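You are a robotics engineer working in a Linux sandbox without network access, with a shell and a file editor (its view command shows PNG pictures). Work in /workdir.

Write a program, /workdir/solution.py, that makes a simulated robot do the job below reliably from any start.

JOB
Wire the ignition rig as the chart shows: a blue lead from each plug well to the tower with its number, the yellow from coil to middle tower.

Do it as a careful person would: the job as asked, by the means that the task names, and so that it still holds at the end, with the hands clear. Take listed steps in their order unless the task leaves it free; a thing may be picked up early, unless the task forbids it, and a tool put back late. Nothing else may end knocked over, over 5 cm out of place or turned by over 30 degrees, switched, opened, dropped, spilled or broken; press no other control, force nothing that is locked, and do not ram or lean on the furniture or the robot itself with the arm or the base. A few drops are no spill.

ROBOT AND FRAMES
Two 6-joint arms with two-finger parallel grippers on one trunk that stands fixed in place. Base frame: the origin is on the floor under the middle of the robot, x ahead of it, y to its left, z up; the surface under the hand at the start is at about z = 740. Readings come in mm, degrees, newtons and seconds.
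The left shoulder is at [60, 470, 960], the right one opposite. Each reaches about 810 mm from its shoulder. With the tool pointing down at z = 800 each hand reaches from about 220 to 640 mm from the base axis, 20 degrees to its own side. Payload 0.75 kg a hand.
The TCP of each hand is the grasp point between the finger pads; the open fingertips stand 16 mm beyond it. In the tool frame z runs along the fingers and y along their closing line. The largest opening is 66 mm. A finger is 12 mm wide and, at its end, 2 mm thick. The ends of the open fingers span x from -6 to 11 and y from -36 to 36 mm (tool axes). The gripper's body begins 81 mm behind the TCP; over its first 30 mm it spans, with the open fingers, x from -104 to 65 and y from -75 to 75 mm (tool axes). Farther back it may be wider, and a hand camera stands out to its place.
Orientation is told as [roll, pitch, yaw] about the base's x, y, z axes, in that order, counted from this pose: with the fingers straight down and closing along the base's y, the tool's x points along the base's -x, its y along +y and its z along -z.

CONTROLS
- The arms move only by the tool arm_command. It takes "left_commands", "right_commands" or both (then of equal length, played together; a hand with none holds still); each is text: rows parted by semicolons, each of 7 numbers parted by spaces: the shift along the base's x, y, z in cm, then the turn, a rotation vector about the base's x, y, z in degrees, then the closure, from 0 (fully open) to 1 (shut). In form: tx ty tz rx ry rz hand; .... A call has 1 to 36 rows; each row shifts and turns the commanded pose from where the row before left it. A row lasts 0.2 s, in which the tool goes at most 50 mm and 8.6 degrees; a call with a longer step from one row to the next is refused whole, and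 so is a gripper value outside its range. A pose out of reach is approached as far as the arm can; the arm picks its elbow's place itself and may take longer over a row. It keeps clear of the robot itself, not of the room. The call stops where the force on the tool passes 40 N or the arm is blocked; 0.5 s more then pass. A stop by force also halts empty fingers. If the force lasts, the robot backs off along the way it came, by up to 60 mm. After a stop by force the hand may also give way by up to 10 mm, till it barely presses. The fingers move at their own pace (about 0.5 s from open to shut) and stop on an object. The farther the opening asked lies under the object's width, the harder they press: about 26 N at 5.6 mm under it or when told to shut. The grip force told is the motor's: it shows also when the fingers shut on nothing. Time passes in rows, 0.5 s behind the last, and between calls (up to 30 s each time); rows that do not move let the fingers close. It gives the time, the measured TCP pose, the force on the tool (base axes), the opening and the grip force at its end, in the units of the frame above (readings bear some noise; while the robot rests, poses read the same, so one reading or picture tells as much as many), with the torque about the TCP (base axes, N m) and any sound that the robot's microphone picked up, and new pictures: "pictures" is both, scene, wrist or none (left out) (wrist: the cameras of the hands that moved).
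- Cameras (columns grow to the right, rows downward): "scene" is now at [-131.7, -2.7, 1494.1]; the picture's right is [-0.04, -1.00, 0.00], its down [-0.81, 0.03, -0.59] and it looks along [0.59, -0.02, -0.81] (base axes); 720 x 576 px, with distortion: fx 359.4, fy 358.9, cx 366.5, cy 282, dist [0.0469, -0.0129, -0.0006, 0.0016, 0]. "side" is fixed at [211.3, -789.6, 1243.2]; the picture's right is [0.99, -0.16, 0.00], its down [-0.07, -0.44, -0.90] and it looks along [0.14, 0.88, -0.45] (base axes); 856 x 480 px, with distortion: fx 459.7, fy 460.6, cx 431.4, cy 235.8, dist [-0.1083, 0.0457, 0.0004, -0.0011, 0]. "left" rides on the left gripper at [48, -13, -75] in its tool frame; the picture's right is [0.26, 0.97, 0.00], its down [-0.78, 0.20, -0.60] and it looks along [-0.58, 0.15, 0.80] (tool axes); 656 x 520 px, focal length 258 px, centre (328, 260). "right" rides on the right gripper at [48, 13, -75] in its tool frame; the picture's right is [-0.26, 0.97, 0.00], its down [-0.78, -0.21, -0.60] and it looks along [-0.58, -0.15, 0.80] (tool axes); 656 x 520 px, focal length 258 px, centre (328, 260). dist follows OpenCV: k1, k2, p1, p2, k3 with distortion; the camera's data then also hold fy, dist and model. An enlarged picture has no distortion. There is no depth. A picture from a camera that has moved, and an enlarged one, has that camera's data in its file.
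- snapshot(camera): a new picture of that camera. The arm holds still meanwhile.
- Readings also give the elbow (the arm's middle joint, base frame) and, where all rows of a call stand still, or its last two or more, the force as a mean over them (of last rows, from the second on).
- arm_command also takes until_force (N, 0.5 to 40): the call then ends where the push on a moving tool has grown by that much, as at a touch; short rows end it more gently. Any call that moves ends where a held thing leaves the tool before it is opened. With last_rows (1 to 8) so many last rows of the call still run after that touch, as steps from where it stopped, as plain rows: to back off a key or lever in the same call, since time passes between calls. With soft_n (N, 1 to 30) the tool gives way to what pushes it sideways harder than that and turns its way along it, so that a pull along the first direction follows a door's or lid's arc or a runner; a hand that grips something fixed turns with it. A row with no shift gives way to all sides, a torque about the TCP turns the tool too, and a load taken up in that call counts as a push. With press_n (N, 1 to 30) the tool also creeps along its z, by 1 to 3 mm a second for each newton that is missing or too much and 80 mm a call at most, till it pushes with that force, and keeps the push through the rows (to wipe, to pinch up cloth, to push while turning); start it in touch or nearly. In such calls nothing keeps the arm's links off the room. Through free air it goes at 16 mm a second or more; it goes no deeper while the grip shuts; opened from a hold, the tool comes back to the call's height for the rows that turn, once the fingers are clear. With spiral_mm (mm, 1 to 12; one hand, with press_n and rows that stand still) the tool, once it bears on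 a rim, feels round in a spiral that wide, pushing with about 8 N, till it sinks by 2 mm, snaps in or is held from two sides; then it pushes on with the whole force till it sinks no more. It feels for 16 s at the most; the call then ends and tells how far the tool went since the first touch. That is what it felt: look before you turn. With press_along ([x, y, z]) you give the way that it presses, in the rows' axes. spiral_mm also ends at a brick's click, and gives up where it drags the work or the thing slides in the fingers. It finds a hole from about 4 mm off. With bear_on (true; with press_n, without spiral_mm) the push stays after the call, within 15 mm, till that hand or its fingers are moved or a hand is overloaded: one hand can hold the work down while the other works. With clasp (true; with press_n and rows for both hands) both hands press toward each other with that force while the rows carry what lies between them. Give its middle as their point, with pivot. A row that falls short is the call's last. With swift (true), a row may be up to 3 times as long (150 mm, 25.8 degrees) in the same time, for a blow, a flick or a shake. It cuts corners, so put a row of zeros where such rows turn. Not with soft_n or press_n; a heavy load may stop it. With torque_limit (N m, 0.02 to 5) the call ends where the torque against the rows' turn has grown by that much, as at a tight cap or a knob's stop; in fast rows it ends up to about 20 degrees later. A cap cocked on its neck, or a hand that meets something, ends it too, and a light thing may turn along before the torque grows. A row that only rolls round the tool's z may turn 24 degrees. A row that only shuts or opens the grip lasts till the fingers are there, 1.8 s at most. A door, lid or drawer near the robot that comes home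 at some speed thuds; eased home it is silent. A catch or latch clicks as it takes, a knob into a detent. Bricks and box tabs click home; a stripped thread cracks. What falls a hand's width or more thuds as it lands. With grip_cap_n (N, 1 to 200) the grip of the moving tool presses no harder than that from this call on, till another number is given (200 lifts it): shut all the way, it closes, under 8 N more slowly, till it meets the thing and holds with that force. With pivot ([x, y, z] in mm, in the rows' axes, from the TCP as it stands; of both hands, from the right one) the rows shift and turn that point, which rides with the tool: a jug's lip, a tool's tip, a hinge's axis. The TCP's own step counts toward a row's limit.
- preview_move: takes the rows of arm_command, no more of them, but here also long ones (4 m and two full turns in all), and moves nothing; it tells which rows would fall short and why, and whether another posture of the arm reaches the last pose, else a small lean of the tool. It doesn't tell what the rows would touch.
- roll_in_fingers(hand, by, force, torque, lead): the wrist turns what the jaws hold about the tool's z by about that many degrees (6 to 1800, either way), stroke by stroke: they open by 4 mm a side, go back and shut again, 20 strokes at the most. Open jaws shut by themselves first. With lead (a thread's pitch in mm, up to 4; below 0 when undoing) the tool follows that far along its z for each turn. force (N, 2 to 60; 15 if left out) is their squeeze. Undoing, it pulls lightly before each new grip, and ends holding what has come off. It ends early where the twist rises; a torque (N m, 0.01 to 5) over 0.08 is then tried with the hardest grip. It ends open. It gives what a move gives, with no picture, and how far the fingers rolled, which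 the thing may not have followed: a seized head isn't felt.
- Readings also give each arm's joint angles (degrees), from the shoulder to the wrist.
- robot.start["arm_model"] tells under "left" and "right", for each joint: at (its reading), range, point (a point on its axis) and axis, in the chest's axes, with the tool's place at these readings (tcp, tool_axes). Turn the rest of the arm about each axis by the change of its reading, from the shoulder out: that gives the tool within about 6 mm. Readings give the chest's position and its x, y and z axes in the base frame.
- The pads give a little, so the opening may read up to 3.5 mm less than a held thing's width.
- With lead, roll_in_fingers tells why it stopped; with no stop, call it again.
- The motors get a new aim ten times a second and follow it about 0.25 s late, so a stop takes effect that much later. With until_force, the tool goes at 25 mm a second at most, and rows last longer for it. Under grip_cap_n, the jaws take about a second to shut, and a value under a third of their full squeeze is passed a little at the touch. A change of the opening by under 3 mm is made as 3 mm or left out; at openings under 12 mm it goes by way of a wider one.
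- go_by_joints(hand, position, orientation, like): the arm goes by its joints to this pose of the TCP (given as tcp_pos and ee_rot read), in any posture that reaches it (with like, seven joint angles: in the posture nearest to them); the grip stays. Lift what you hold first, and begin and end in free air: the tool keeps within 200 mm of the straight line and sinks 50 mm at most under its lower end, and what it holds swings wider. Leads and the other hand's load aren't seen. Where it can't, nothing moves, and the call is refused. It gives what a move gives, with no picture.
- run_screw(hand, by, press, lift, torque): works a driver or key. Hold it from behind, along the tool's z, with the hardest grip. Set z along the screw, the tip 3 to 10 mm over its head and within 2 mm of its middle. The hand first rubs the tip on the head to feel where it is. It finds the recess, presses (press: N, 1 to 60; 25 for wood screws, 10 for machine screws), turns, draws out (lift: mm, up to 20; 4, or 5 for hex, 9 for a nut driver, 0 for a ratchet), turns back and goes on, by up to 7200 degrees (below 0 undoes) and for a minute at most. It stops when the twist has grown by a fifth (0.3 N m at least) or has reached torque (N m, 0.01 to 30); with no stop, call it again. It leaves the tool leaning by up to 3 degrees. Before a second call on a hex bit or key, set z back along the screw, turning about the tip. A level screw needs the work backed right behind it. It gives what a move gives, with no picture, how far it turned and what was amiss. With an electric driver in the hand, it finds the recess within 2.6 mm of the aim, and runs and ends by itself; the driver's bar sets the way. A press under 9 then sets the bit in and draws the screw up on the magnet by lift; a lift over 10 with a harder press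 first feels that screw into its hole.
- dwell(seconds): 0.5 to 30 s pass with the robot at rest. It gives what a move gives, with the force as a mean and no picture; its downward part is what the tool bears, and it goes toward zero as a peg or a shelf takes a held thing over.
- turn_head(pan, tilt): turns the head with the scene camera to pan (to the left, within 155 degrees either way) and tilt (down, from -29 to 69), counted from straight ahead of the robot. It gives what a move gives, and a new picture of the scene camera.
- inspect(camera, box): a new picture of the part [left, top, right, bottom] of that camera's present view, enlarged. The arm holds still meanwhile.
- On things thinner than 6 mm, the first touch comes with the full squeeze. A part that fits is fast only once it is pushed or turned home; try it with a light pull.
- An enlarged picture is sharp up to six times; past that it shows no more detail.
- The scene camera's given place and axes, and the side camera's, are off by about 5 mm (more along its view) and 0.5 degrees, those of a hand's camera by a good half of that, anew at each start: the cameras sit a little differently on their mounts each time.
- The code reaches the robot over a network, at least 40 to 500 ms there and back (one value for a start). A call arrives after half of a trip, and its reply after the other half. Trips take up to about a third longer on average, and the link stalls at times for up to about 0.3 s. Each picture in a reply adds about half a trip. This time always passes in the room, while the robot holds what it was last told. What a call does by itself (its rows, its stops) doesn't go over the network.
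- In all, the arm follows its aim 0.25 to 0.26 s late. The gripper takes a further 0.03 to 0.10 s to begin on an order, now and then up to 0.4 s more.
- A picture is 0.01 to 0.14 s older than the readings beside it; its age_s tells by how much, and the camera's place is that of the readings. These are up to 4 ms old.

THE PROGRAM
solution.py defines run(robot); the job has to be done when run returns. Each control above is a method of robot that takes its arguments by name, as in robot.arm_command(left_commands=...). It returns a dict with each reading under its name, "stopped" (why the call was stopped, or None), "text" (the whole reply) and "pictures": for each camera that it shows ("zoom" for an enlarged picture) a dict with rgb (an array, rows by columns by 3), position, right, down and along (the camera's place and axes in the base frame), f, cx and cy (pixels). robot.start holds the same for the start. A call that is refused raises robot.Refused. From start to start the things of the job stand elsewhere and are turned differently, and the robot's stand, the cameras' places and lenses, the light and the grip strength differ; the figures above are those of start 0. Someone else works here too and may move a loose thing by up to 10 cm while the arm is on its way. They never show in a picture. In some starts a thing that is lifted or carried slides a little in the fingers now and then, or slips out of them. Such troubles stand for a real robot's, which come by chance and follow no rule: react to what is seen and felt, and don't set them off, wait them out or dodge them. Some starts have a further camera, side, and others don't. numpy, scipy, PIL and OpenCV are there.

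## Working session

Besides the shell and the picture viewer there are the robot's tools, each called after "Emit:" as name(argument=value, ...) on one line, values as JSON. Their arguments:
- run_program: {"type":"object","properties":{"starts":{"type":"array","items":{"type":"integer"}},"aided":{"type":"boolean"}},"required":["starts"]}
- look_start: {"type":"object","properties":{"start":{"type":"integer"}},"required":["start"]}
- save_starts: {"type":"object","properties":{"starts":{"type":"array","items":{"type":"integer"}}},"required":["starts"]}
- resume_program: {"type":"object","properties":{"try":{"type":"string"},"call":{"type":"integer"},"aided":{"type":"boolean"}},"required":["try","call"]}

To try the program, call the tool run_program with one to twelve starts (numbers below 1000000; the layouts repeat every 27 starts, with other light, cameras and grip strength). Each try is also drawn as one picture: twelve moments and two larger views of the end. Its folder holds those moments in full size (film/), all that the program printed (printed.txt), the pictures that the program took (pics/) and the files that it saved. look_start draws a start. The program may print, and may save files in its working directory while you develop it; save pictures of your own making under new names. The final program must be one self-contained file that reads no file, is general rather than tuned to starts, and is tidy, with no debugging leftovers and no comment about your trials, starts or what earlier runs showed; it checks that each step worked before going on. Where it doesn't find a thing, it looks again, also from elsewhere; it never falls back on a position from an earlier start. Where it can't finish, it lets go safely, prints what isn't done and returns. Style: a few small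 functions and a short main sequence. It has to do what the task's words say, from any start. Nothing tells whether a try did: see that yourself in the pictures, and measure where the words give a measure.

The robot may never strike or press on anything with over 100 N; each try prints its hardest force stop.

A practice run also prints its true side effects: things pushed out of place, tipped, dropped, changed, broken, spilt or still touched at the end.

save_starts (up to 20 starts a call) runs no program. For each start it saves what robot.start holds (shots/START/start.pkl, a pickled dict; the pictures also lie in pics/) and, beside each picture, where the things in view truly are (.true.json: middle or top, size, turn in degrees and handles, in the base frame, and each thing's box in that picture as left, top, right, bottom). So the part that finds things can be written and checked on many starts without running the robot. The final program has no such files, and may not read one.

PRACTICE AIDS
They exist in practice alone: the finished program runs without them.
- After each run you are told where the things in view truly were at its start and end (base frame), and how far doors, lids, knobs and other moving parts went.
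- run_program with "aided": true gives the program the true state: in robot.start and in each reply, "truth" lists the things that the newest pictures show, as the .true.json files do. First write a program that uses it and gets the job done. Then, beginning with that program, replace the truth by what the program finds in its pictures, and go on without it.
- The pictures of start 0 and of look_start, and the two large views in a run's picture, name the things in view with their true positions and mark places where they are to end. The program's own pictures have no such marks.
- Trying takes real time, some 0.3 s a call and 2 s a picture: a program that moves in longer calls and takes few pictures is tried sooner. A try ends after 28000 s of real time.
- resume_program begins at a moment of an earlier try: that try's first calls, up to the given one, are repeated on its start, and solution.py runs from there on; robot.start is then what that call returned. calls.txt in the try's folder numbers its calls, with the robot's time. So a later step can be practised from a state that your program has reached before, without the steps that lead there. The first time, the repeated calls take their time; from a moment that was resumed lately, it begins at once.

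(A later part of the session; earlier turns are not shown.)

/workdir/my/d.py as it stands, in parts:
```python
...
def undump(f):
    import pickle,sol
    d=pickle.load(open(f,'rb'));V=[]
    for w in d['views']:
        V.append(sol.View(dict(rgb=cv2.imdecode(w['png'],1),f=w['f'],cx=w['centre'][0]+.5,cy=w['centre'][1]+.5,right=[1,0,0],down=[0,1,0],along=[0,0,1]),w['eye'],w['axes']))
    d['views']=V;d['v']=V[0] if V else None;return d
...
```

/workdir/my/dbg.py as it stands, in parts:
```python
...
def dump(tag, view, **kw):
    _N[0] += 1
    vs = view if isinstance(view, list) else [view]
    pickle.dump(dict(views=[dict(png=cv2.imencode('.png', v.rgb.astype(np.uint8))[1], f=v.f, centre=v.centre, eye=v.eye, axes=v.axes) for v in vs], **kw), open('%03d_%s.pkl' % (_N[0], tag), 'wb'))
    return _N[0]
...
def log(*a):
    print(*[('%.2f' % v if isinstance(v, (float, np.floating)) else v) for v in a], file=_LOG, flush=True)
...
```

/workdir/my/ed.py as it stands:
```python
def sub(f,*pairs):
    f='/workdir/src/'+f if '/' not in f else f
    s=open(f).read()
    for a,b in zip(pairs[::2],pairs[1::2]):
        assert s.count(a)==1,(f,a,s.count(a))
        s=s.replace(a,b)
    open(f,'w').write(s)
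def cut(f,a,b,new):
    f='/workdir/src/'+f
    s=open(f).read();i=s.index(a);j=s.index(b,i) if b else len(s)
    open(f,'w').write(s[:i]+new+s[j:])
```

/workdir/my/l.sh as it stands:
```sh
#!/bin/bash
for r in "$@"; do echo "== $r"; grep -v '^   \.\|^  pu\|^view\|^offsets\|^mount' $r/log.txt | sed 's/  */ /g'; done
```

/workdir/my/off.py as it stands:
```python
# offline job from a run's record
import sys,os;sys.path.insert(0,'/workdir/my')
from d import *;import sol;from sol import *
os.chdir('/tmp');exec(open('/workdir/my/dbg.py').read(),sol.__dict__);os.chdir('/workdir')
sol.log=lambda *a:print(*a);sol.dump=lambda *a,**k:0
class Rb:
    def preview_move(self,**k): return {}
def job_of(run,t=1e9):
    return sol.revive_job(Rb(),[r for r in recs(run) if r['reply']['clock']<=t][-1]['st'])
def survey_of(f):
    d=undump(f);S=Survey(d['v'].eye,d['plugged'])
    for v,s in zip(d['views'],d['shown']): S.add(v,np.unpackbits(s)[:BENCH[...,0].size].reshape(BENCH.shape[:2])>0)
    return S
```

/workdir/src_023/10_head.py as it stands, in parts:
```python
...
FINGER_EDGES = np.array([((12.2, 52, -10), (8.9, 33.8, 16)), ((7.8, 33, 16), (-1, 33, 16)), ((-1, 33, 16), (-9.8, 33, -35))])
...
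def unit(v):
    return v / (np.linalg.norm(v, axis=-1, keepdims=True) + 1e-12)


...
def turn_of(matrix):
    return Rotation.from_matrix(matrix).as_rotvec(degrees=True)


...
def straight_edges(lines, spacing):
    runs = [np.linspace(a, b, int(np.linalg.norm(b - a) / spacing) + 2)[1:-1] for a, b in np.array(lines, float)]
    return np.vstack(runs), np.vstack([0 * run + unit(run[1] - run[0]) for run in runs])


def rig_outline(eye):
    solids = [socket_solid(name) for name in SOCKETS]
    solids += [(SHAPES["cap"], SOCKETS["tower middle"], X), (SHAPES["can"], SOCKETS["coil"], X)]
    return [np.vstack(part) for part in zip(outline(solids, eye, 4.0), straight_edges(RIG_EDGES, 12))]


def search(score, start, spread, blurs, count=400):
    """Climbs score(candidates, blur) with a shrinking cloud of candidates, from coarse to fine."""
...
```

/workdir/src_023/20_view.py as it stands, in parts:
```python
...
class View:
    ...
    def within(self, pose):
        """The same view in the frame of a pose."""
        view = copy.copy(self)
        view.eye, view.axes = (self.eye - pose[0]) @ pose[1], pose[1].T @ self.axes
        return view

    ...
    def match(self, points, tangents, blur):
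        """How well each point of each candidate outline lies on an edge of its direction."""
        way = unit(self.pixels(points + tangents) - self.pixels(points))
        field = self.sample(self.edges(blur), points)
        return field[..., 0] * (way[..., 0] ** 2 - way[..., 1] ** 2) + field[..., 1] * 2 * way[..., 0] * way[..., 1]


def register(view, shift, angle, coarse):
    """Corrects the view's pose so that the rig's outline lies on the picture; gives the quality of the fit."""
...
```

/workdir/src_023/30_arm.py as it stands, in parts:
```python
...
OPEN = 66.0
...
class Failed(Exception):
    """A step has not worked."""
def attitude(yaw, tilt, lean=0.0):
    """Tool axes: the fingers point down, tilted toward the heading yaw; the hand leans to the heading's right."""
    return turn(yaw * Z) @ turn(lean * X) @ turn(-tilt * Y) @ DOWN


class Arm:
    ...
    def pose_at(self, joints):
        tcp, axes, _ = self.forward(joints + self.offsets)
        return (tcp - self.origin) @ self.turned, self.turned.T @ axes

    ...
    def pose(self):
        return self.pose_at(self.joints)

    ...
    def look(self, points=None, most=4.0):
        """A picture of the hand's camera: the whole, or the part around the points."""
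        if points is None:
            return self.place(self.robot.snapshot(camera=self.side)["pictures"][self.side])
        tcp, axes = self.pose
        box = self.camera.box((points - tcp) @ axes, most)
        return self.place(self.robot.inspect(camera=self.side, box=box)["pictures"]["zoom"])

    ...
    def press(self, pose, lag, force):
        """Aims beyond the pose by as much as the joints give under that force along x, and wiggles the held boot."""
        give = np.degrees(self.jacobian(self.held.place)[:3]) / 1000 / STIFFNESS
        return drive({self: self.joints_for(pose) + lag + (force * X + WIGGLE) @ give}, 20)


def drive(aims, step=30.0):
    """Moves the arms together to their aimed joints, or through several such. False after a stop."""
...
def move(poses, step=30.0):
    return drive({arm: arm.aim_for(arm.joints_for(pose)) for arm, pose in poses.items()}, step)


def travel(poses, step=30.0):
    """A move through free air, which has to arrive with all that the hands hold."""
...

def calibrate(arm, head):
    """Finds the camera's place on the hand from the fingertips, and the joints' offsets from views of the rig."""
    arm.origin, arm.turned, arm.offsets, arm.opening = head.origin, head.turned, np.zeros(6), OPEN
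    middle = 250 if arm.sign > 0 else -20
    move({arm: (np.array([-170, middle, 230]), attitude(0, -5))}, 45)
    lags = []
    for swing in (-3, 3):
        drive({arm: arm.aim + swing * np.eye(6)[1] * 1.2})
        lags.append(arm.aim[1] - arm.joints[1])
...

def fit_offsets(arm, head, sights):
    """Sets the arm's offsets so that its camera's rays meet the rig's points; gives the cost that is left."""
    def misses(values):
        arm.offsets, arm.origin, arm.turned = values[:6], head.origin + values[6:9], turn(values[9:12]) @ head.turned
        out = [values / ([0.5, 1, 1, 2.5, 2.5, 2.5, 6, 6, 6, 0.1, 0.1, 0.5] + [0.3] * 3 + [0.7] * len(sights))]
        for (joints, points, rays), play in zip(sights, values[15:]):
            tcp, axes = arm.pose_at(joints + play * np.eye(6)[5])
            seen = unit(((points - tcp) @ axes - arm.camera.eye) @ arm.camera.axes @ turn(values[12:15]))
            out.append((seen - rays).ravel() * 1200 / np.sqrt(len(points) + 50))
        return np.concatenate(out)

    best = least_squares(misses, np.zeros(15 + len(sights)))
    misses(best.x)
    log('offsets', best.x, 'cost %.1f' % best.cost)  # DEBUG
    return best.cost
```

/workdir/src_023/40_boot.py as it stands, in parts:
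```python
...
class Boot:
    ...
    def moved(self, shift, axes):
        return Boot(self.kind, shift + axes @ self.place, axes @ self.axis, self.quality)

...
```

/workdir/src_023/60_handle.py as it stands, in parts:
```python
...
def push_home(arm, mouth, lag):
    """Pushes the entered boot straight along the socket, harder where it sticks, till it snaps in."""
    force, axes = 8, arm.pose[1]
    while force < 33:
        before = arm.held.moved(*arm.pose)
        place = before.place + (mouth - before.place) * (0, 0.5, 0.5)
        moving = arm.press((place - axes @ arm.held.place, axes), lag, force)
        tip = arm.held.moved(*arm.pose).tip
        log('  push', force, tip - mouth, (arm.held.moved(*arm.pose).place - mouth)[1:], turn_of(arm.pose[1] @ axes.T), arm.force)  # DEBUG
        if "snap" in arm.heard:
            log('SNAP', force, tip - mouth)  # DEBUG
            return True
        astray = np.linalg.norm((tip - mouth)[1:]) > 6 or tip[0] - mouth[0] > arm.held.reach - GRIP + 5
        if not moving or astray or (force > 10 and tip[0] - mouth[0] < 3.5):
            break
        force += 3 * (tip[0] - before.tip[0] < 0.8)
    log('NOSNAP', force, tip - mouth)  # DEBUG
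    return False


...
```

View /workdir/runs/023_start39/film.png

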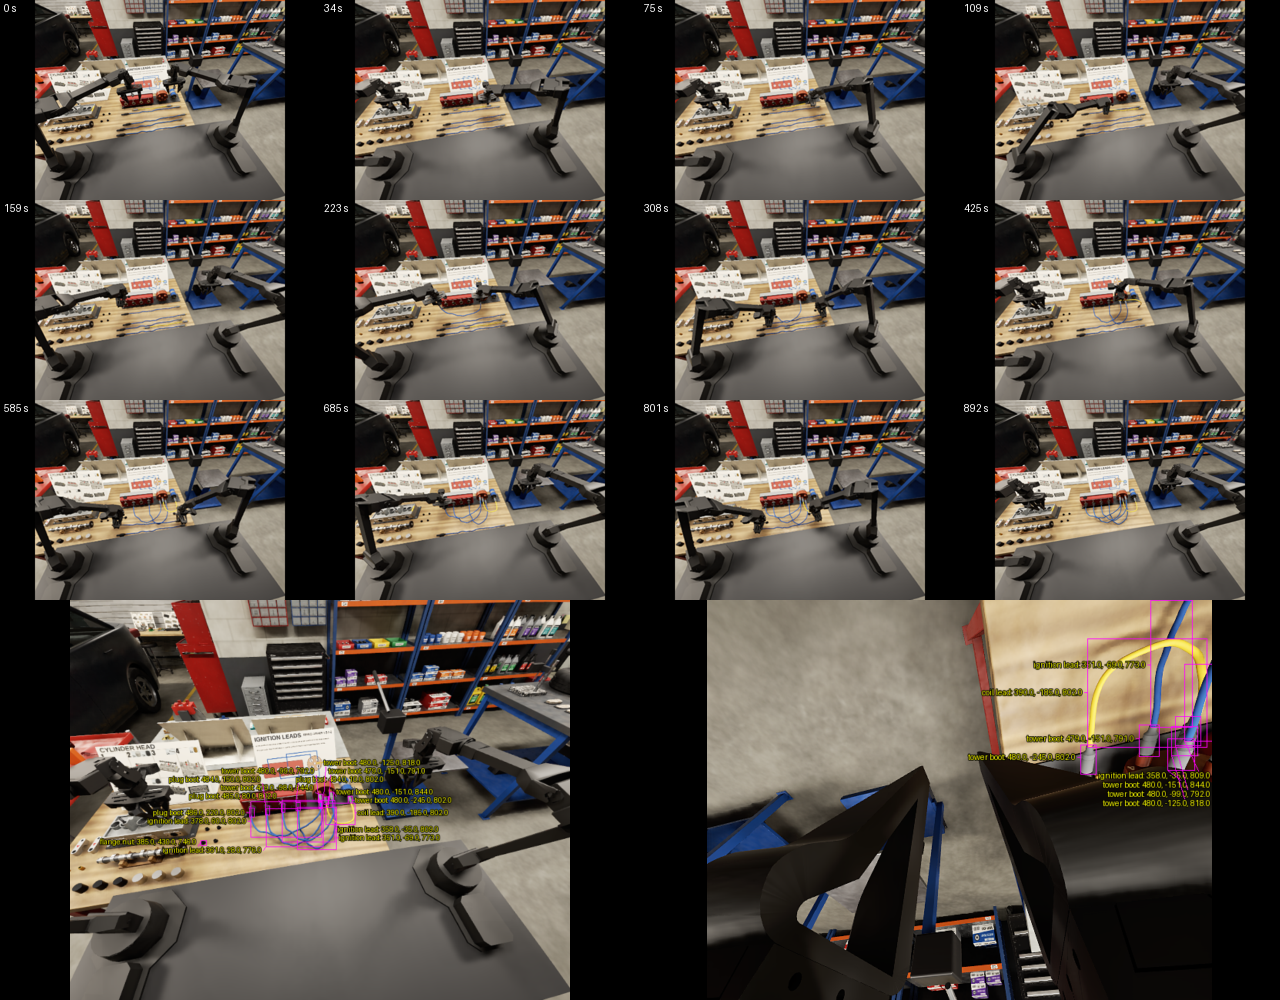

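```bash
cd /workdir && my/l.sh runs/023_start39 | grep -v '^doubts\|^held\|^check' | cut -c1-200 | sed -n 1,60p; grep -B4 '^SNAP' runs/023_start39/log.txt | grep -v '^   \.' | sed 's/  */ /g' | head -24
```

```text
== runs/023_start39
head [ 492. -120.3 739.3] [ 0. 0. -0.4] 0.45
survey 11 2 yg(-34,269)88 bg(-65,-140)-87 yg(-38,-60)-89 bg(-161,-164)-87 bg(-205,-121)-87 bg(-266,-127)-89 bb(-264,362)88 bb(-179,324)90 bb(-220,367)90 bb(-71,349)89
covers 0.00
tug right (array([ -92., -165., 0.]), -90)
take 12 right gray [-41.6 -58.4 9.8] off [-2.8 2. 1.6] yaw -91 pitch 0 q 0.35 [0.26, 0.2, -0.95]
survey 13 2 yg(-59,162)79 yg(-86,-165)-90 bg(-62,-140)-86 bg(-161,-164)-86 bg(-205,-121)-87 bg(-266,-127)-89 bb(-264,362)89 bb(-180,324)90 bb(-220,367)90 bb(-71,349)88
covers 1.00
lane [-236. -160. 0.]
take 14 left gray [-62.6 161.2 10.9] off [-2.9 -1.2 2.6] yaw 81 pitch -3 q 0.35 [0.28, 0.11, -0.95]
take 15 right gray [ -91.8 -164.1 8.5] off [-5. 1.8 0.2] yaw -93 pitch 1 q 0.38 [-0.02, -0.36, -0.93]
survey 16 2 bg(-63,-140)-87 bg(-205,-121)-87 bg(-161,-164)-86 yg(-232,-160)-89 yg(-232,168)86 bg(-266,-127)-89 bb(-264,361)89 bb(-180,324)90 bb(-220,367)90 bb(-71,349)89
covers 0.00
survey 17 2 bg(-63,-140)-87 bg(-205,-121)-87 bg(-161,-164)-87 yg(-232,-160)-89 yg(-232,168)86 bg(-266,-127)-89 bb(-264,362)88 bb(-180,324)90 bb(-220,367)90 bb(-71,349)89
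take 18 left black [-74. 349.1 10. ] off [-2.4 -0.8 1.7] yaw 91 pitch 1 q 0.45 [0.15, 0.36, -0.92]
take 19 right gray [ -66.4 -139.3 9.1] off [-2.9 1.5 0.8] yaw -89 pitch 1 q 0.39 [0.01, -0.35, -0.94]
sight 20 tower 2 held [ 5.3 -0.7 9.3] tilt 22 dtip [ 0.1 -1. 0.2] 0.38 socket [ 0. -0.2 0.2] 0.27 gap 15.50
SNAP 20 [15.4 -0.3 -0.8]
sight 21 well 2 held [ 2.7 0.8 11.8] tilt 17 dtip [-0.6 1.3 -3.4] 0.37 socket [ 0.5 0. -0.4] 0.16 gap 17.20
sight 22 well 2 held [ 2.7 0.7 11.8] tilt 16 dtip [-0.1 -0.1 -0.2] 0.34 socket [ 1. 0.5 -0.7] 0.19 gap 17.20
SNAP 17 [23.8 -0.2 0.9]
survey 23 2 bg(-205,-121)-88 bg(-161,-164)-87 yg(-232,-160)-89 yg(-232,168)86 bg(-266,-127)-89 bb(-264,362)88 bb(-180,324)90 bb(-220,367)90
take 24 left black [-181.7 324.5 9.4] off [-1.6 -0.4 0.9] yaw 92 pitch 1 q 0.45 [-0.01, 0.36, -0.93]
take 25 right gray [-163.8 -163.8 9.1] off [-2.4 1. 0.7] yaw -88 pitch 1 q 0.38 [0.01, -0.35, -0.94]
sight 26 tower 4 held [ 3.6 -0.7 9.9] tilt 19 dtip [ 0.8 -0.8 -0.9] 0.40 socket [ 0.4 -0.2 -0.7] 0.30 gap 15.50
SNAP 14 [13.9 -0.5 -0.3]
sight 27 well 4 held [4.1 0.8 8.8] tilt 19 dtip [-0.1 1. -1.8] 0.37 socket [ 0.6 -0.5 0.3] 0.17 gap 17.50
SNAP 14 [25.1 1. -0.8]
survey 28 2 bg(-205,-121)-87 yg(-232,-160)-89 yg(-232,168)86 bg(-266,-127)-89 bb(-264,362)88 bb(-220,367)91
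take 29 right gray [-235.1 -158.7 8.6] off [-2.7 1.6 0.1] yaw -90 pitch 1 q 0.37 [0.0, -0.48, -0.88]
sight 30 tower middle held [ 2.6 -0.8 11. ] tilt 19 dtip [-2.1 -0.5 -5.2] 0.36 socket [-0. -0.4 -0.2] 0.40 gap 15.20
sight 31 tower middle held [ 2.6 -0.8 10.9] tilt 19 dtip [ 0. 0. -0.2] 0.32 socket [ 0.1 -0.3 -0.3] 0.32 gap 15.20
SNAP 17 [15.7 -0.5 -0.1]
survey 32 2 bg(-205,-121)-87 bg(-266,-127)-89 bb(-264,362)88 bb(-220,368)90
take 33 right gray [-108.4 -259.5 -3.2] off [ 2.8 -2.5 -11.2] yaw -86 pitch -17 q 0.38 [0.0, -0.06, -1.0]
sight 34 coil held [ 4. -0.7 9.3] tilt 20 dtip [-0.4 -0.8 0.1] 0.37 socket [ 0.3 -0.8 -0.4] 0.27 gap 15.20
SNAP 14 [14.6 0.3 -0.4]
survey 35 2 bg(-205,-121)-87 bg(-266,-127)-89 bb(-264,362)88 bb(-220,367)90
take 36 left black [-222.3 367.7 9.6] off [-1.6 -0.2 0.9] yaw 91 pitch 1 q 0.45 [-0.01, 0.36, -0.93]
take 37 right gray [-208.1 -120.2 9.4] off [-2.4 1.4 0.8] yaw -88 pitch 0 q 0.40 [0.01, -0.35, -0.94]
sight 38 tower 1 held [ 4. -0.7 10.4] tilt -9 dtip [ -0.1 -0.7 -17.1] 0.37 socket [-0.5 0.8 -5.3] 0.27 gap 15.20
TROUBLE a boot sits badly in the fingers
survey 39 2 bg(-231,-86)-88 bb(-264,361)88 bg(-265,-127)-89 bb(-188,401)84
take 40 left black [-190.3 401.1 10. ] off [-1.9 -0.3 1.6] yaw 85 pitch 1 q 0.45 [0.03, 0.36, -0.93]
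take 41 right gray [-234.1 -84.9 9.5] off [-2.8 1.4 0.9] yaw -90 pitch 0 q 0.38 [0.0, -0.47, -0.88]
sight 42 tower 1 held [ 2.8 -0.8 11. ] tilt 28 dtip [ 0.4 -1.1 0. ] 0.34 socket [ 0.4 -0.4 -0.4] 0.39 gap 15.40
SNAP 11 [13.7 -0.4 -0.2]
sight 43 well 1 held [3.6 0.8 8.9] tilt 21 dtip [ 0.8 1.2 -0.5] 0.35 socket [ 0.4 0.2 -0.3] 0.20 gap 17.40
SNAP 17 [25.6 0.6 -0.3]
survey 44 2 bb(-264,361)88 bg(-266,-127)-89
take 45 left black [-266.1 362.7 9.4] off [-1.7 0.7 0.8] yaw 89 pitch 1 q 0.41 [-0.25, 0.23, -0.94]
take 46 right gray [-268.1 -126.4 9.3] off [-2. 1. 0.7] yaw -90 pitch 1 q 0.36 [-0.25, -0.22, -0.94]
sight 47 tower 3 held [ 2.7 -0.7 12.3] tilt 4 dtip [-1. -0.9 -4.9] 0.38 socket [ 0.1 -1. -0.5] 0.20 gap 15.20
TROUBLE a boot sits badly in the fingers
survey 48 2 bg(-210,-92)-82 bb(-211,395)86
take 49 left black [-213.8 395.6 9.9] off [-1.9 -0.3 1.4] yaw 87 pitch 1 q 0.45 [0.02, 0.35, -0.93]
take 50 right gray [-213.3 -90.6 8.8] off [-2.6 1.8 0.3] yaw -83 pitch 0 q 0.40 [0.04, -0.35, -0.94]
sight 51 tower 3 held [ 3.5 -0.7 9.7] tilt 20 dtip [ 0.5 -0.9 -0.7] 0.37 socket [ 0.1 -0.5 0.1] 0.35 gap 15.50
SNAP 20 [15.2 -0.5 -0.4]
sight 52 well 3 held [3. 0.8 9.5] tilt 20 dtip [-0. 0.8 -0.4] 0.37 socket [ 0.7 -0. 0.1] 0.17 gap 17.50
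 push 17 [11.8 -0.5 -1. ] [-0.3 0. ] [-0.3 0.5 -0. ] [-25.8 -6.8 2.8]
 push 20 [15.4 -0.3 -0.8] [-0.2 -0.1] [-0.3 -0.1 0.2] [-23.6 -3.5 0.6]
SNAP 20 [15.4 -0.3 -0.8]
--
 push 17 [20.7 0.1 1. ] [0.3 1.1] [-0.1 -0.1 -0.1] [-19.5 2.7 1.1]
 push 17 [23.8 -0.2 0.9] [0.2 0.9] [-0. -0.1 -0.4] [-21. 2.5 -1.2]
SNAP 17 [23.8 -0.2 0.9]
--
 push 11 [10.7 0.1 -0.2] [ 0.5 -0.5] [-0.1 0.1 -0.3] [-18.7 -3.4 2.7]
 push 14 [13.9 -0.5 -0.3] [-0.2 -0.7] [-0.2 -0.1 -0.2] [-17.5 -4.4 -0.1]
SNAP 14 [13.9 -0.5 -0.3]
--
 push 14 [22.2 0.8 -1. ] [ 0.2 -1.5] [ 0.1 -0.1 -0.3] [-14.9 1.2 0.9]
 push 14 [25.1 1. -0.8] [ 0.4 -1.3] [ 0. -0.1 -0.3] [-11.8 -2.6 -2.3]
SNAP 14 [25.1 1. -0.8]
--
 push 14 [11.7 -0.2 -0.1] [-0.3 0.2] [-0. 0.2 0.1] [-20.9 -6.1 1. ]
 push 17 [15.7 -0.5 -0.1] [-0.5 0.1] [ 0. -0.2 0.2] [-19.5 -0.9 -1.3]
SNAP 17 [15.7 -0.5 -0.1]
--
 push 14 [12.3 0.2 -0.5] [ 0.4 -0.2] [-0.2 0.1 0. ] [-23.4 -3.8 5.8]
 push 14 [14.6 0.3 -0.4] [ 0.5 -0.1] [-0.3 -0.1 -0. ] [-18.6 -2.5 0.8]
SNAP 14 [14.6 0.3 -0.4]
--
```

```bash
cd /workdir && python3 - <<'E'
import sys;sys.path.insert(0,'my')
from ed import *
sub('60_handle.py','''            log('SNAP', force, tip - mouth)  # DEBUG
''','''            arm.press((arm.pose[0] + X, axes), lag, min(force, 20))
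            log('SNAP', force, tip - mouth, arm.held.moved(*arm.pose).tip - mouth)  # DEBUG
''','harder where it sticks, till it snaps in."""','harder where it sticks, till it snaps in, and then once more."""')
cut('30_arm.py','def calibrate(','def fit_offsets','''def measure_play(arm):
    """Finds how far the shoulder lags either way."""
    lags = []
    for swing in (-3.6, 3.6):
        drive({arm: arm.aim + swing * np.eye(6)[1]})
        lags.append(arm.aim[1] - arm.joints[1])
    arm.play[1] = arm.slack[1] = 0.48 * (lags[1] - lags[0])


def place_camera(arm):
    """Finds the camera's place on the hand from the open fingertips."""
    points, tangents = straight_edges(np.vstack([FINGER_EDGES, FINGER_EDGES * [1, -1, 1]]), 1.5)
    tcp, axes = arm.pose
    view = arm.look(tcp + (points * [1, 1.2, 1]) @ axes.T).within(arm.pose)
    shift, quality = search(lambda shifts, blur: view.match(points - shifts[:, None], tangents, blur).mean(1),
                            np.zeros(3), [2.5] * 3, np.geomspace(6, 1, 14), 200)
    log('mount', shift, quality, 'play', arm.play[1])  # DEBUG
    if quality < 0.15:
        raise Failed("a hand's camera doesn't see its fingers")
    arm.camera.eye = arm.camera.eye + shift


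def rig_rays(arm, joints, view, doubt):
    """The joints, the rig's points that a view from them shows, and the camera's rays to these."""
    tcp, axes = arm.pose_at(joints)
    view.eye, view.axes = tcp + axes @ arm.camera.eye, axes @ arm.camera.axes
    e, A = view.eye, view.axes  # DEBUG
    if doubt:
        register(view, [5] * 3, [doubt] * 3, 6)
    quality = register(view, [3] * 3, [1] * 3, 1.5)
    log('view %.2f' % quality, view.eye - e, turn_of(view.axes @ A.T))  # DEBUG
    if quality < 0.05:
        raise Failed("a hand's camera doesn't see the rig")
    points, tangents = rig_outline(view.eye)
    points = points[view.match(points[None], tangents, 1)[0] > 0.25]
    return joints, points, unit((points - view.eye) @ view.axes)


def calibrate(arm, head):
    """Finds the offsets of the arm's joints from its camera's views of the rig."""
    arm.origin, arm.turned, arm.offsets, arm.opening = head.origin, head.turned, np.zeros(6), OPEN
    middle = 250 if arm.sign > 0 else -20
    travel({arm: (np.array([-170, middle, 230]), attitude(0, -5))}, 45)
    measure_play(arm)
    place_camera(arm)
    views, sights = [], []
    for x, y, z, yaw, tilt in [(-110, 0, 170, 0, 20), (-130, -50, 110, 25, 25), (-130, 40, 120, -30, 25),
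                               (-70, -50, 75, 0, 20), (-70, 60, 75, 0, 20)]:
        move({arm: (np.array([x, middle + arm.sign * y, z]), attitude(arm.sign * yaw, tilt))})
        views.append((arm.joints, arm.look()))
        sights.append(rig_rays(arm, *views[-1], 1.5 if sights else 3))
        dump('cal', views[-1][1], q=arm.joints)  # DEBUG
        fit_offsets(arm, head, sights)
    if fit_offsets(arm, head, [rig_rays(arm, *view, 0) for view in views]) > 50:
        raise Failed("a hand's camera doesn't agree with the rig")


''')
E
my/build.sh my/dbg.py; python3 - <<'E'
import sys;sys.path.insert(0,'/workdir/my')
from off import *
import glob
for run,t in (('runs/023_start31',70),):
    J=job_of(run,140);A=J.right
    A.origin,A.turned,A.offsets=J.head.origin,J.head.turned,np.zeros(6)
    V=[undump(f) for f in sorted(glob.glob(run+'/*cal.pkl'))[5:10]];V=[(d['q'],d['v']) for d in V];S=[]
    for v in V: S.append(rig_rays(A,*v,1.5 if S else 3));fit_offsets(A,J.head,S)
    fit_offsets(A,J.head,[rig_rays(A,*v,0) for v in V])
E
```

```text
view 0.33 [-14.2   4.2   4.8] [ 4.2  0.4 -5.8]
offsets [ 0.1 -0.9  0.3  2.4 -0.7  4.8  9.6  4.  -0.1 -0.   0.   0.1 -0.1 -0.   0.1  0.4] cost 5.0
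view 0.25 [-3.2  0.8 -2.5] [ 0.4 -0.5 -0.2]
offsets [ 0.1 -0.2  0.1  1.7 -1.8  5.4 14.1  6.6 -2.2  0.   0.   0.1 -0.1 -0.3 -0.1  0.3  0.2] cost 7.7
view 0.20 [-4.3 -4.4  1.9] [-0.5  0.1  0.5]
offsets [-0.1  0.2  0.9  0.9 -3.   5.7 15.8  6.3 -9.5  0.   0.   0.4  0.4 -0.1  0.   0.1  0.3  0. ] cost 20.5
view 0.21 [-0.5  2.3 -2.4] [ 0.3 -0.2 -0.7]
offsets [ 0.3  0.4  0.5  0.8 -2.7  6.7 14.5  7.1 -8.5  0.   0.  -0.   0.2 -0.1 -0.   0.1  0.2 -0.   0.2] cost 27.6
view 0.16 [-2.6 -0.4 -2. ] [ 0.1 -0.7 -0.4]
offsets [ 0.1  0.3  0.7  0.8 -3.   6.6 15.8  6.9 -7.8  0.1  0.1  0.2  0.1 -0.1 -0.  -0.   0.2  0.  -0.   0.4] cost 34.7
view 0.33 [-0.3  0.2 -0.5] [ 0.1  0.  -0.1]
view 0.25 [ 0.   0.7 -0. ] [ 0.   0.1 -0.3]
view 0.20 [-1.4 -1.   0.6] [-0.2  0.1 -0.1]
view 0.21 [ 0.5  0.7 -0.7] [ 0.2 -0.  -0.4]
view 0.16 [ 0.4  0.6 -0.7] [-0.2 -0.1 -0.5]
offsets [ 0.1  0.3  0.2  1.  -2.5  6.3 16.9  7.6 -5.3  0.1  0.1  0.2  0.1 -0.   0.  -0.   0.1  0.2  0.   0.3] cost 20.1
```

Emit:
run_program(starts=[28,29,57,32,33,35,37,38])

```text
start 28: the program ran to its end; ended at 1016 s after 661 calls; force stops 0; side effects: none; picture: runs/024_start28/film.png
truly, at the start (base frame, mm): ignition lead middle [283.0, -52.0, 745.0]; plug boot middle [273.0, 203.0, 749.0], turned -174.0 degrees; tower boot middle [293.0, -301.0, 748.0], turned 2.0 degrees; ignition lead middle [349.0, 64.0, 745.0]; plug boot middle [369.0, 317.0, 749.0], turned -11.0 degrees; tower boot middle [364.0, -184.0, 748.0], turned 13.0 degrees; ignition lead middle [415.0, -103.0, 749.0]; plug boot middle [526.0, 122.0, 759.0], turned -82.0 degrees; tower boot middle [372.0, -345.0, 748.0], turned 180.0 degrees; ignition lead middle [510.0, -91.0, 745.0]; plug boot middle [508.0, 164.0, 749.0],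 turned 4.0 degrees; tower boot middle [479.0, -337.0, 748.0], turned 168.0 degrees; coil lead middle [594.0, -108.0, 768.0]; tower boot middle [466.0, -3.0, 749.0], turned -137.0 degrees; tower boot middle [727.0, -185.0, 830.0], turned 67.0 degrees
truly, at the end (base frame, mm): ignition lead middle [283.0, -52.0, 745.0]; plug boot middle [273.0, 203.0, 749.0], turned -178.0 degrees; tower boot middle [293.0, -301.0, 748.0], turned 2.0 degrees; ignition lead middle [348.0, 64.0, 745.0]; plug boot middle [368.0, 317.0, 750.0], turned -10.0 degrees; tower boot middle [365.0, -185.0, 749.0], turned -171.0 degrees; ignition lead middle [409.0, -107.0, 778.0]; plug boot middle [536.0, -40.0, 802.0], turned 89.0 degrees; tower boot middle [530.0, -201.0, 792.0], turned 90.0 degrees; ignition lead middle [420.0, -43.0, 773.0]; plug boot middle [536.0, 100.0, 802.0], turned 91.0 degrees; tower boot middle [530.0, -149.0, 791.0], turned -113.0 degrees; coil lead middle [485.0, -93.0, 751.0]; tower boot middle [317.0, -71.0, 750.0], turned 68.0 degrees; tower boot middle [653.0, -112.0, 755.0], turned -95.0 degrees; large tappet middle [310.0, 435.0, 754.0], turned -90.0 degrees
Setback: the yellow lead is not to be seen.
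Setback: the yellow lead is not to be seen.
Setback: the yellow lead is not to be seen.
Setback: the yellow lead is not to be seen.
Setback: the yellow lead is not to be seen.
Setback: a boot lies out of reach.
Setback: a boot lies out of reach.
Setback: a boot lies out of reach.
Setback: a boot lies out of reach.
Setback: a boot lies out of reach.
Setback: a boot lies out of reach.
Setback: a boot lies out of reach.
Setback: a boot lies out of reach.
Setback: a boot lies out of reach.
Setback: a boot lies out of reach.
Setback: a boot lies out of reach.
Setback: a boot lies out of reach.
Setback: a boot lies out of reach.
Setback: a boot lies out of reach.
Setback: a boot lies out of reach.
Setback: a boot lies out of reach.
Setback: a boot lies out of reach.
Setback: a boot lies out of reach.
Setback: a boot lies out of reach.
Setback: a boot lies out of reach.
Setback: a boot lies out of reach.
Setback: a boot lies out of reach.
Not plugged: well 1, well 3, tower 1, tower 3, tower middle, coil

start 29: the program ran to its end; ended at 726 s after 586 calls; force stops 0; side effects: none; picture: runs/024_start29/film.png
truly, at the start (base frame, mm): ignition lead middle [233.0, -62.0, 745.0]; plug boot middle [227.0, 193.0, 749.0], turned -175.0 degrees; tower boot middle [239.0, -311.0, 748.0], turned 1.0 degrees; ignition lead middle [285.0, -57.0, 745.0]; plug boot middle [294.0, 198.0, 749.0], turned -178.0 degrees; tower boot middle [276.0, -306.0, 748.0], turned -3.0 degrees; ignition lead middle [335.0, -54.0, 745.0]; plug boot middle [340.0, 201.0, 749.0], turned -178.0 degrees; tower boot middle [329.0, -303.0, 748.0], turned -2.0 degrees; ignition lead middle [373.0, -13.0, 745.0]; plug boot middle [378.0, 242.0, 749.0], turned -177.0 degrees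; tower boot middle [368.0, -262.0, 748.0], turned -2.0 degrees; coil lead middle [414.0, -13.0, 745.0]; tower boot middle [410.0, 156.0, 748.0], turned 2.0 degrees; tower boot middle [419.0, -183.0, 748.0], turned -178.0 degrees; flange nut middle [385.0, 330.0, 746.0], turned -90.0 degrees
truly, at the end (base frame, mm): ignition lead middle [358.0, -85.0, 808.0]; plug boot middle [486.0, 30.0, 802.0], turned -93.0 degrees; tower boot middle [480.0, -201.0, 844.0], turned -93.0 degrees; ignition lead middle [378.0, 9.0, 802.0]; plug boot middle [486.0, 170.0, 802.0], turned -88.0 degrees; tower boot middle [480.0, -148.0, 844.0], turned -107.0 degrees; ignition lead middle [352.0, -120.0, 775.0]; plug boot middle [486.0, -40.0, 802.0], turned -89.0 degrees; tower boot middle [480.0, -201.0, 792.0], turned -11.0 degrees; ignition lead middle [362.0, -23.0, 776.0]; plug boot middle [486.0, 100.0, 802.0], turned -90.0 degrees; tower boot middle [480.0, -149.0, 792.0], turned -133.0 degrees; coil lead middle [390.0, -236.0, 802.0]; tower boot middle [480.0, -295.0, 802.0], turned 92.0 degrees; tower boot middle [480.0, -175.0, 818.0], turned -102.0 degrees; large tappet middle [260.0, 435.0, 754.0], turned -90.0 degrees
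All five leads are plugged in.

start 57: the program ran to its end; ended at 771 s after 626 calls; force stops 0; side effects: none; picture: runs/024_start57/film.png
truly, at the start (base frame, mm): ignition lead middle [234.0, -16.0, 745.0]; plug boot middle [232.0, 239.0, 749.0], turned -176.0 degrees; tower boot middle [236.0, -265.0, 748.0], turned 0.0 degrees; ignition lead middle [290.0, 10.0, 745.0]; plug boot middle [288.0, 265.0, 749.0], turned -176.0 degrees; tower boot middle [291.0, -239.0, 748.0], turned 0.0 degrees; ignition lead middle [336.0, -2.0, 745.0]; plug boot middle [337.0, 253.0, 749.0], turned -176.0 degrees; tower boot middle [335.0, -251.0, 748.0], turned -1.0 degrees; ignition lead middle [386.0, -31.0, 745.0]; plug boot middle [387.0, 224.0, 749.0], turned -177.0 degrees; tower boot middle [384.0, -280.0, 748.0], turned -1.0 degrees; coil lead middle [460.0, -93.0, 745.0]; tower boot middle [454.0, 76.0, 748.0], turned 2.0 degrees; tower boot middle [466.0, -263.0, 748.0], turned -178.0 degrees
truly, at the end (base frame, mm): ignition lead middle [358.0, -35.0, 808.0]; plug boot middle [486.0, 80.0, 802.0], turned -91.0 degrees; tower boot middle [480.0, -151.0, 844.0], turned -93.0 degrees; ignition lead middle [378.0, 59.0, 802.0]; plug boot middle [486.0, 220.0, 802.0], turned -84.0 degrees; tower boot middle [480.0, -99.0, 844.0], turned -114.0 degrees; ignition lead middle [352.0, -69.0, 775.0]; plug boot middle [486.0, 10.0, 802.0], turned 87.0 degrees; tower boot middle [480.0, -151.0, 792.0], turned 86.0 degrees; ignition lead middle [362.0, 27.0, 776.0]; plug boot middle [486.0, 150.0, 802.0], turned 74.0 degrees; tower boot middle [480.0, -99.0, 792.0], turned 95.0 degrees; coil lead middle [390.0, -185.0, 802.0]; tower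 boot middle [480.0, -245.0, 802.0], turned 90.0 degrees; tower boot middle [480.0, -125.0, 818.0], turned -92.0 degrees; flange nut middle [385.0, 430.0, 746.0], turned -90.0 degrees
All five leads are plugged in.

start 32: the program ran to its end; ended at 1124 s after 661 calls; force stops 0; side effects: none; picture: runs/024_start32/film.png
truly, at the start (base frame, mm): ignition lead middle [227.0, -3.0, 745.0]; plug boot middle [227.0, 252.0, 749.0], turned -176.0 degrees; tower boot middle [227.0, -253.0, 748.0], turned -1.0 degrees; ignition lead middle [290.0, 11.0, 745.0]; plug boot middle [297.0, 266.0, 749.0], turned -178.0 degrees; tower boot middle [283.0, -238.0, 748.0], turned -2.0 degrees; ignition lead middle [336.0, -20.0, 745.0]; plug boot middle [336.0, 235.0, 749.0], turned -175.0 degrees; tower boot middle [336.0, -270.0, 748.0], turned 178.0 degrees; ignition lead middle [427.0, 35.0, 745.0]; plug boot middle [463.0, 284.0, 749.0], turned -178.0 degrees; tower boot middle [351.0, -202.0, 748.0], turned -18.0 degrees; coil lead middle [440.0, 35.0, 751.0]; tower boot middle [374.0, 190.0, 749.0], turned 26.0 degrees; tower boot middle [481.0, -129.0, 748.0], turned -168.0 degrees; flange nut middle [385.0, 380.0, 746.0], turned -90.0 degrees
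truly, at the end (base frame, mm): ignition lead middle [358.0, -36.0, 807.0]; plug boot middle [486.0, 80.0, 802.0], turned -88.0 degrees; tower boot middle [480.0, -151.0, 844.0], turned -93.0 degrees; ignition lead middle [378.0, 60.0, 801.0]; plug boot middle [486.0, 220.0, 802.0], turned 89.0 degrees; tower boot middle [480.0, -98.0, 844.0], turned 99.0 degrees; ignition lead middle [352.0, -68.0, 774.0]; plug boot middle [486.0, 10.0, 802.0], turned 83.0 degrees; tower boot middle [480.0, -151.0, 792.0], turned -172.0 degrees; ignition lead middle [362.0, 27.0, 776.0]; plug boot middle [486.0, 150.0, 802.0], turned 89.0 degrees; tower boot middle [480.0, -99.0, 792.0], turned 92.0 degrees; coil lead middle [389.0, -185.0, 808.0]; tower boot middle [480.0, -245.0, 802.0], turned -90.0 degrees; tower boot middle [480.0, -125.0, 818.0], turned -91.0 degrees; flange nut middle [385.0, 430.0, 746.0], turned -90.0 degrees
All five leads are plugged in.

start 33: the program ran to its end; ended at 828 s after 609 calls; force stops 0; side effects: none; picture: runs/024_start33/film.png
truly, at the start (base frame, mm): ignition lead middle [251.0, -33.0, 745.0]; plug boot middle [250.0, 222.0, 749.0], turned -176.0 degrees; tower boot middle [251.0, -283.0, 748.0], turned -1.0 degrees; ignition lead middle [298.0, 6.0, 745.0]; plug boot middle [297.0, 261.0, 749.0], turned -176.0 degrees; tower boot middle [299.0, -244.0, 748.0], turned 0.0 degrees; ignition lead middle [342.0, -36.0, 745.0]; plug boot middle [342.0, 219.0, 749.0], turned -176.0 degrees; tower boot middle [343.0, -285.0, 748.0], turned -1.0 degrees; ignition lead middle [412.0, 0.0, 747.0]; plug boot middle [474.0, 247.0, 749.0], turned 162.0 degrees; tower boot middle [384.0, -247.0, 748.0], turned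 -2.0 degrees; coil lead middle [408.0, 70.0, 745.0]; tower boot middle [363.0, 232.0, 748.0], turned 12.0 degrees; tower boot middle [476.0, -85.0, 748.0], turned -153.0 degrees; flange nut middle [385.0, 380.0, 746.0], turned -90.0 degrees
truly, at the end (base frame, mm): ignition lead middle [357.0, -35.0, 811.0]; plug boot middle [486.0, 80.0, 802.0], turned -91.0 degrees; tower boot middle [480.0, -151.0, 844.0], turned -92.0 degrees; ignition lead middle [377.0, 60.0, 804.0]; plug boot middle [486.0, 220.0, 802.0], turned -88.0 degrees; tower boot middle [480.0, -98.0, 844.0], turned -109.0 degrees; ignition lead middle [352.0, -69.0, 778.0]; plug boot middle [486.0, 10.0, 802.0], turned 89.0 degrees; tower boot middle [480.0, -151.0, 792.0], turned 87.0 degrees; ignition lead middle [361.0, 25.0, 778.0]; plug boot middle [486.0, 150.0, 802.0], turned -90.0 degrees; tower boot middle [480.0, -99.0, 792.0], turned -88.0 degrees; coil lead middle [390.0, -185.0, 802.0]; tower boot middle [480.0, -245.0, 802.0], turned 92.0 degrees; tower boot middle [480.0, -125.0, 818.0], turned -93.0 degrees; flange nut middle [385.0, 430.0, 746.0], turned -90.0 degrees
All five leads are plugged in.

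start 35: the program ran to its end; ended at 1232 s after 889 calls; force stops 1, the hardest at 40 N; side effects: ign lead0 b on the floor; picture: runs/024_start35/film.png
truly, at the start (base frame, mm): ignition lead middle [241.0, -19.0, 745.0]; plug boot middle [252.0, 236.0, 749.0], turned -179.0 degrees; tower boot middle [231.0, -268.0, 748.0], turned -3.0 degrees; ignition lead middle [297.0, -64.0, 745.0]; plug boot middle [293.0, 191.0, 749.0], turned -175.0 degrees; tower boot middle [301.0, -314.0, 748.0], turned 0.0 degrees; ignition lead middle [430.0, -26.0, 745.0]; plug boot middle [444.0, 229.0, 749.0], turned -179.0 degrees; tower boot middle [417.0, -275.0, 748.0], turned 179.0 degrees; ignition lead middle [381.0, -1.0, 745.0]; plug boot middle [394.0, 254.0, 749.0], turned -179.0 degrees; tower boot middle [370.0, -250.0, 748.0], turned -3.0 degrees; coil lead middle [439.0, -48.0, 748.0]; tower boot middle [405.0, 118.0, 749.0], turned 12.0 degrees; tower boot middle [452.0, -216.0, 748.0], turned -178.0 degrees; flange nut middle [385.0, 380.0, 746.0], turned -90.0 degrees
truly, at the end (base frame, mm): ignition lead middle [226.0, 303.0, 22.0]; plug boot middle [161.0, 64.0, 55.0], turned 172.0 degrees; tower boot middle [349.0, 515.0, 9.0], turned -36.0 degrees; ignition lead middle [128.0, 272.0, 25.0]; plug boot middle [-39.0, 213.0, 62.0], turned 159.0 degrees; tower boot middle [188.0, 113.0, 58.0], turned 154.0 degrees; ignition lead middle [363.0, 28.0, 771.0]; plug boot middle [486.0, 150.0, 802.0], turned 89.0 degrees; tower boot middle [480.0, -99.0, 792.0], turned -96.0 degrees; ignition lead middle [353.0, -68.0, 769.0]; plug boot middle [486.0, 10.0, 802.0], turned -47.0 degrees; tower boot middle [480.0, -151.0, 791.0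], turned -131.0 degrees; coil lead middle [259.0, -116.0, 753.0]; tower boot middle [174.0, -262.0, 737.0], turned 95.0 degrees; tower boot middle [344.0, 29.0, 769.0], turned -47.0 degrees; flange nut middle [385.0, 430.0, 746.0], turned -90.0 degrees
Setback: a boot doesn't lie where it seemed to.
Setback: a boot doesn't lie where it seemed to.
Setback: a boot sits badly in the fingers.
Setback: a boot doesn't lie where it seemed to.
Setback: a boot doesn't lie where it seemed to.
Setback: a boot doesn't lie where it seemed to.
Setback: a boot doesn't lie where it seemed to.
Setback: a boot doesn't lie where it seemed to.
Setback: a boot doesn't lie where it seemed to.
Setback: a boot doesn't lie where it seemed to.
Setback: a boot doesn't lie where it seemed to.
Setback: a boot doesn't lie where it seemed to.
Setback: a boot doesn't lie where it seemed to.
Setback: a boot doesn't lie where it seemed to.
Setback: a boot doesn't lie where it seemed to.
Setback: a boot doesn't lie where it seemed to.
Setback: a boot doesn't lie where it seemed to.
Setback: a boot doesn't lie where it seemed to.
Setback: a boot doesn't lie where it seemed to.
Setback: a boot doesn't lie where it seemed to.
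Setback: a boot doesn't lie where it seemed to.
Setback: a boot doesn't lie where it seemed to.
Not plugged: well 1, well 3, tower 1, tower 3, tower middle, coil

start 37: the program ran to its end; ended at 820 s after 534 calls; force stops 0; side effects: none; picture: runs/024_start37/film.png
truly, at the start (base frame, mm): ignition lead middle [254.0, 1.0, 745.0]; plug boot middle [253.0, 256.0, 749.0], turned -176.0 degrees; tower boot middle [255.0, -249.0, 748.0], turned 0.0 degrees; ignition lead middle [291.0, 7.0, 745.0]; plug boot middle [291.0, 262.0, 749.0], turned -176.0 degrees; tower boot middle [291.0, -242.0, 748.0], turned -1.0 degrees; ignition lead middle [328.0, 3.0, 745.0]; plug boot middle [326.0, 259.0, 749.0], turned -176.0 degrees; tower boot middle [330.0, -246.0, 748.0], turned 0.0 degrees; ignition lead middle [388.0, 57.0, 745.0]; plug boot middle [411.0, 311.0, 749.0], turned 179.0 degrees; tower boot middle [366.0, -192.0, 748.0], turned -6.0 degrees; coil lead middle [458.0, -91.0, 745.0]; tower boot middle [467.0, 78.0, 748.0], turned -3.0 degrees; tower boot middle [449.0, -260.0, 748.0], turned 177.0 degrees; flange nut middle [385.0, 380.0, 746.0], turned -90.0 degrees
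truly, at the end (base frame, mm): ignition lead middle [358.0, -35.0, 808.0]; plug boot middle [486.0, 80.0, 802.0], turned -132.0 degrees; tower boot middle [480.0, -151.0, 844.0], turned -117.0 degrees; ignition lead middle [378.0, 59.0, 802.0]; plug boot middle [486.0, 220.0, 802.0], turned 57.0 degrees; tower boot middle [480.0, -98.0, 844.0], turned -112.0 degrees; ignition lead middle [352.0, -69.0, 775.0]; plug boot middle [486.0, 10.0, 802.0], turned -85.0 degrees; tower boot middle [480.0, -151.0, 792.0], turned -75.0 degrees; ignition lead middle [362.0, 27.0, 775.0]; plug boot middle [486.0, 150.0, 802.0], turned -76.0 degrees; tower boot middle [480.0, -99.0, 792.0], turned 136.0 degrees; coil lead middle [390.0, -185.0, 803.0]; tower boot middle [480.0, -245.0, 802.0], turned 90.0 degrees; tower boot middle [480.0, -125.0, 818.0], turned 91.0 degrees; flange nut middle [385.0, 430.0, 746.0], turned -90.0 degrees
All five leads are plugged in.

start 38: the program ran to its end; ended at 758 s after 581 calls; force stops 0; side effects: none; picture: runs/024_start38/film.png
truly, at the start (base frame, mm): ignition lead middle [260.0, 69.0, 745.0]; plug boot middle [250.0, 324.0, 749.0], turned -174.0 degrees; tower boot middle [268.0, -180.0, 748.0], turned 1.0 degrees; ignition lead middle [290.0, -34.0, 745.0]; plug boot middle [296.0, 221.0, 749.0], turned -178.0 degrees; tower boot middle [284.0, -283.0, 748.0], turned -2.0 degrees; ignition lead middle [331.0, -23.0, 745.0]; plug boot middle [331.0, 232.0, 749.0], turned -176.0 degrees; tower boot middle [331.0, -273.0, 748.0], turned -1.0 degrees; ignition lead middle [378.0, 8.0, 745.0]; plug boot middle [373.0, 263.0, 749.0], turned -175.0 degrees; tower boot middle [383.0, -242.0, 748.0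], turned 1.0 degrees; coil lead middle [436.0, 67.0, 745.0]; tower boot middle [440.0, 236.0, 748.0], turned -1.0 degrees; tower boot middle [432.0, -103.0, 748.0], turned 179.0 degrees
truly, at the end (base frame, mm): ignition lead middle [358.0, -36.0, 808.0]; plug boot middle [486.0, 80.0, 802.0], turned -94.0 degrees; tower boot middle [480.0, -151.0, 844.0], turned 178.0 degrees; ignition lead middle [378.0, 60.0, 802.0]; plug boot middle [486.0, 220.0, 802.0], turned 89.0 degrees; tower boot middle [480.0, -98.0, 844.0], turned 96.0 degrees; ignition lead middle [352.0, -69.0, 775.0]; plug boot middle [486.0, 10.0, 802.0], turned 88.0 degrees; tower boot middle [480.0, -151.0, 792.0], turned 88.0 degrees; ignition lead middle [362.0, 27.0, 776.0]; plug boot middle [486.0, 150.0, 802.0], turned 82.0 degrees; tower boot middle [480.0, -99.0, 792.0], turned 170.0 degrees; coil lead middle [390.0, -185.0, 803.0]; tower boot middle [480.0, -245.0, 802.0], turned 90.0 degrees; tower boot middle [480.0, -125.0, 818.0], turned -92.0 degrees; flange nut middle [385.0, 430.0, 746.0], turned -90.0 degrees
All five leads are plugged in.
```

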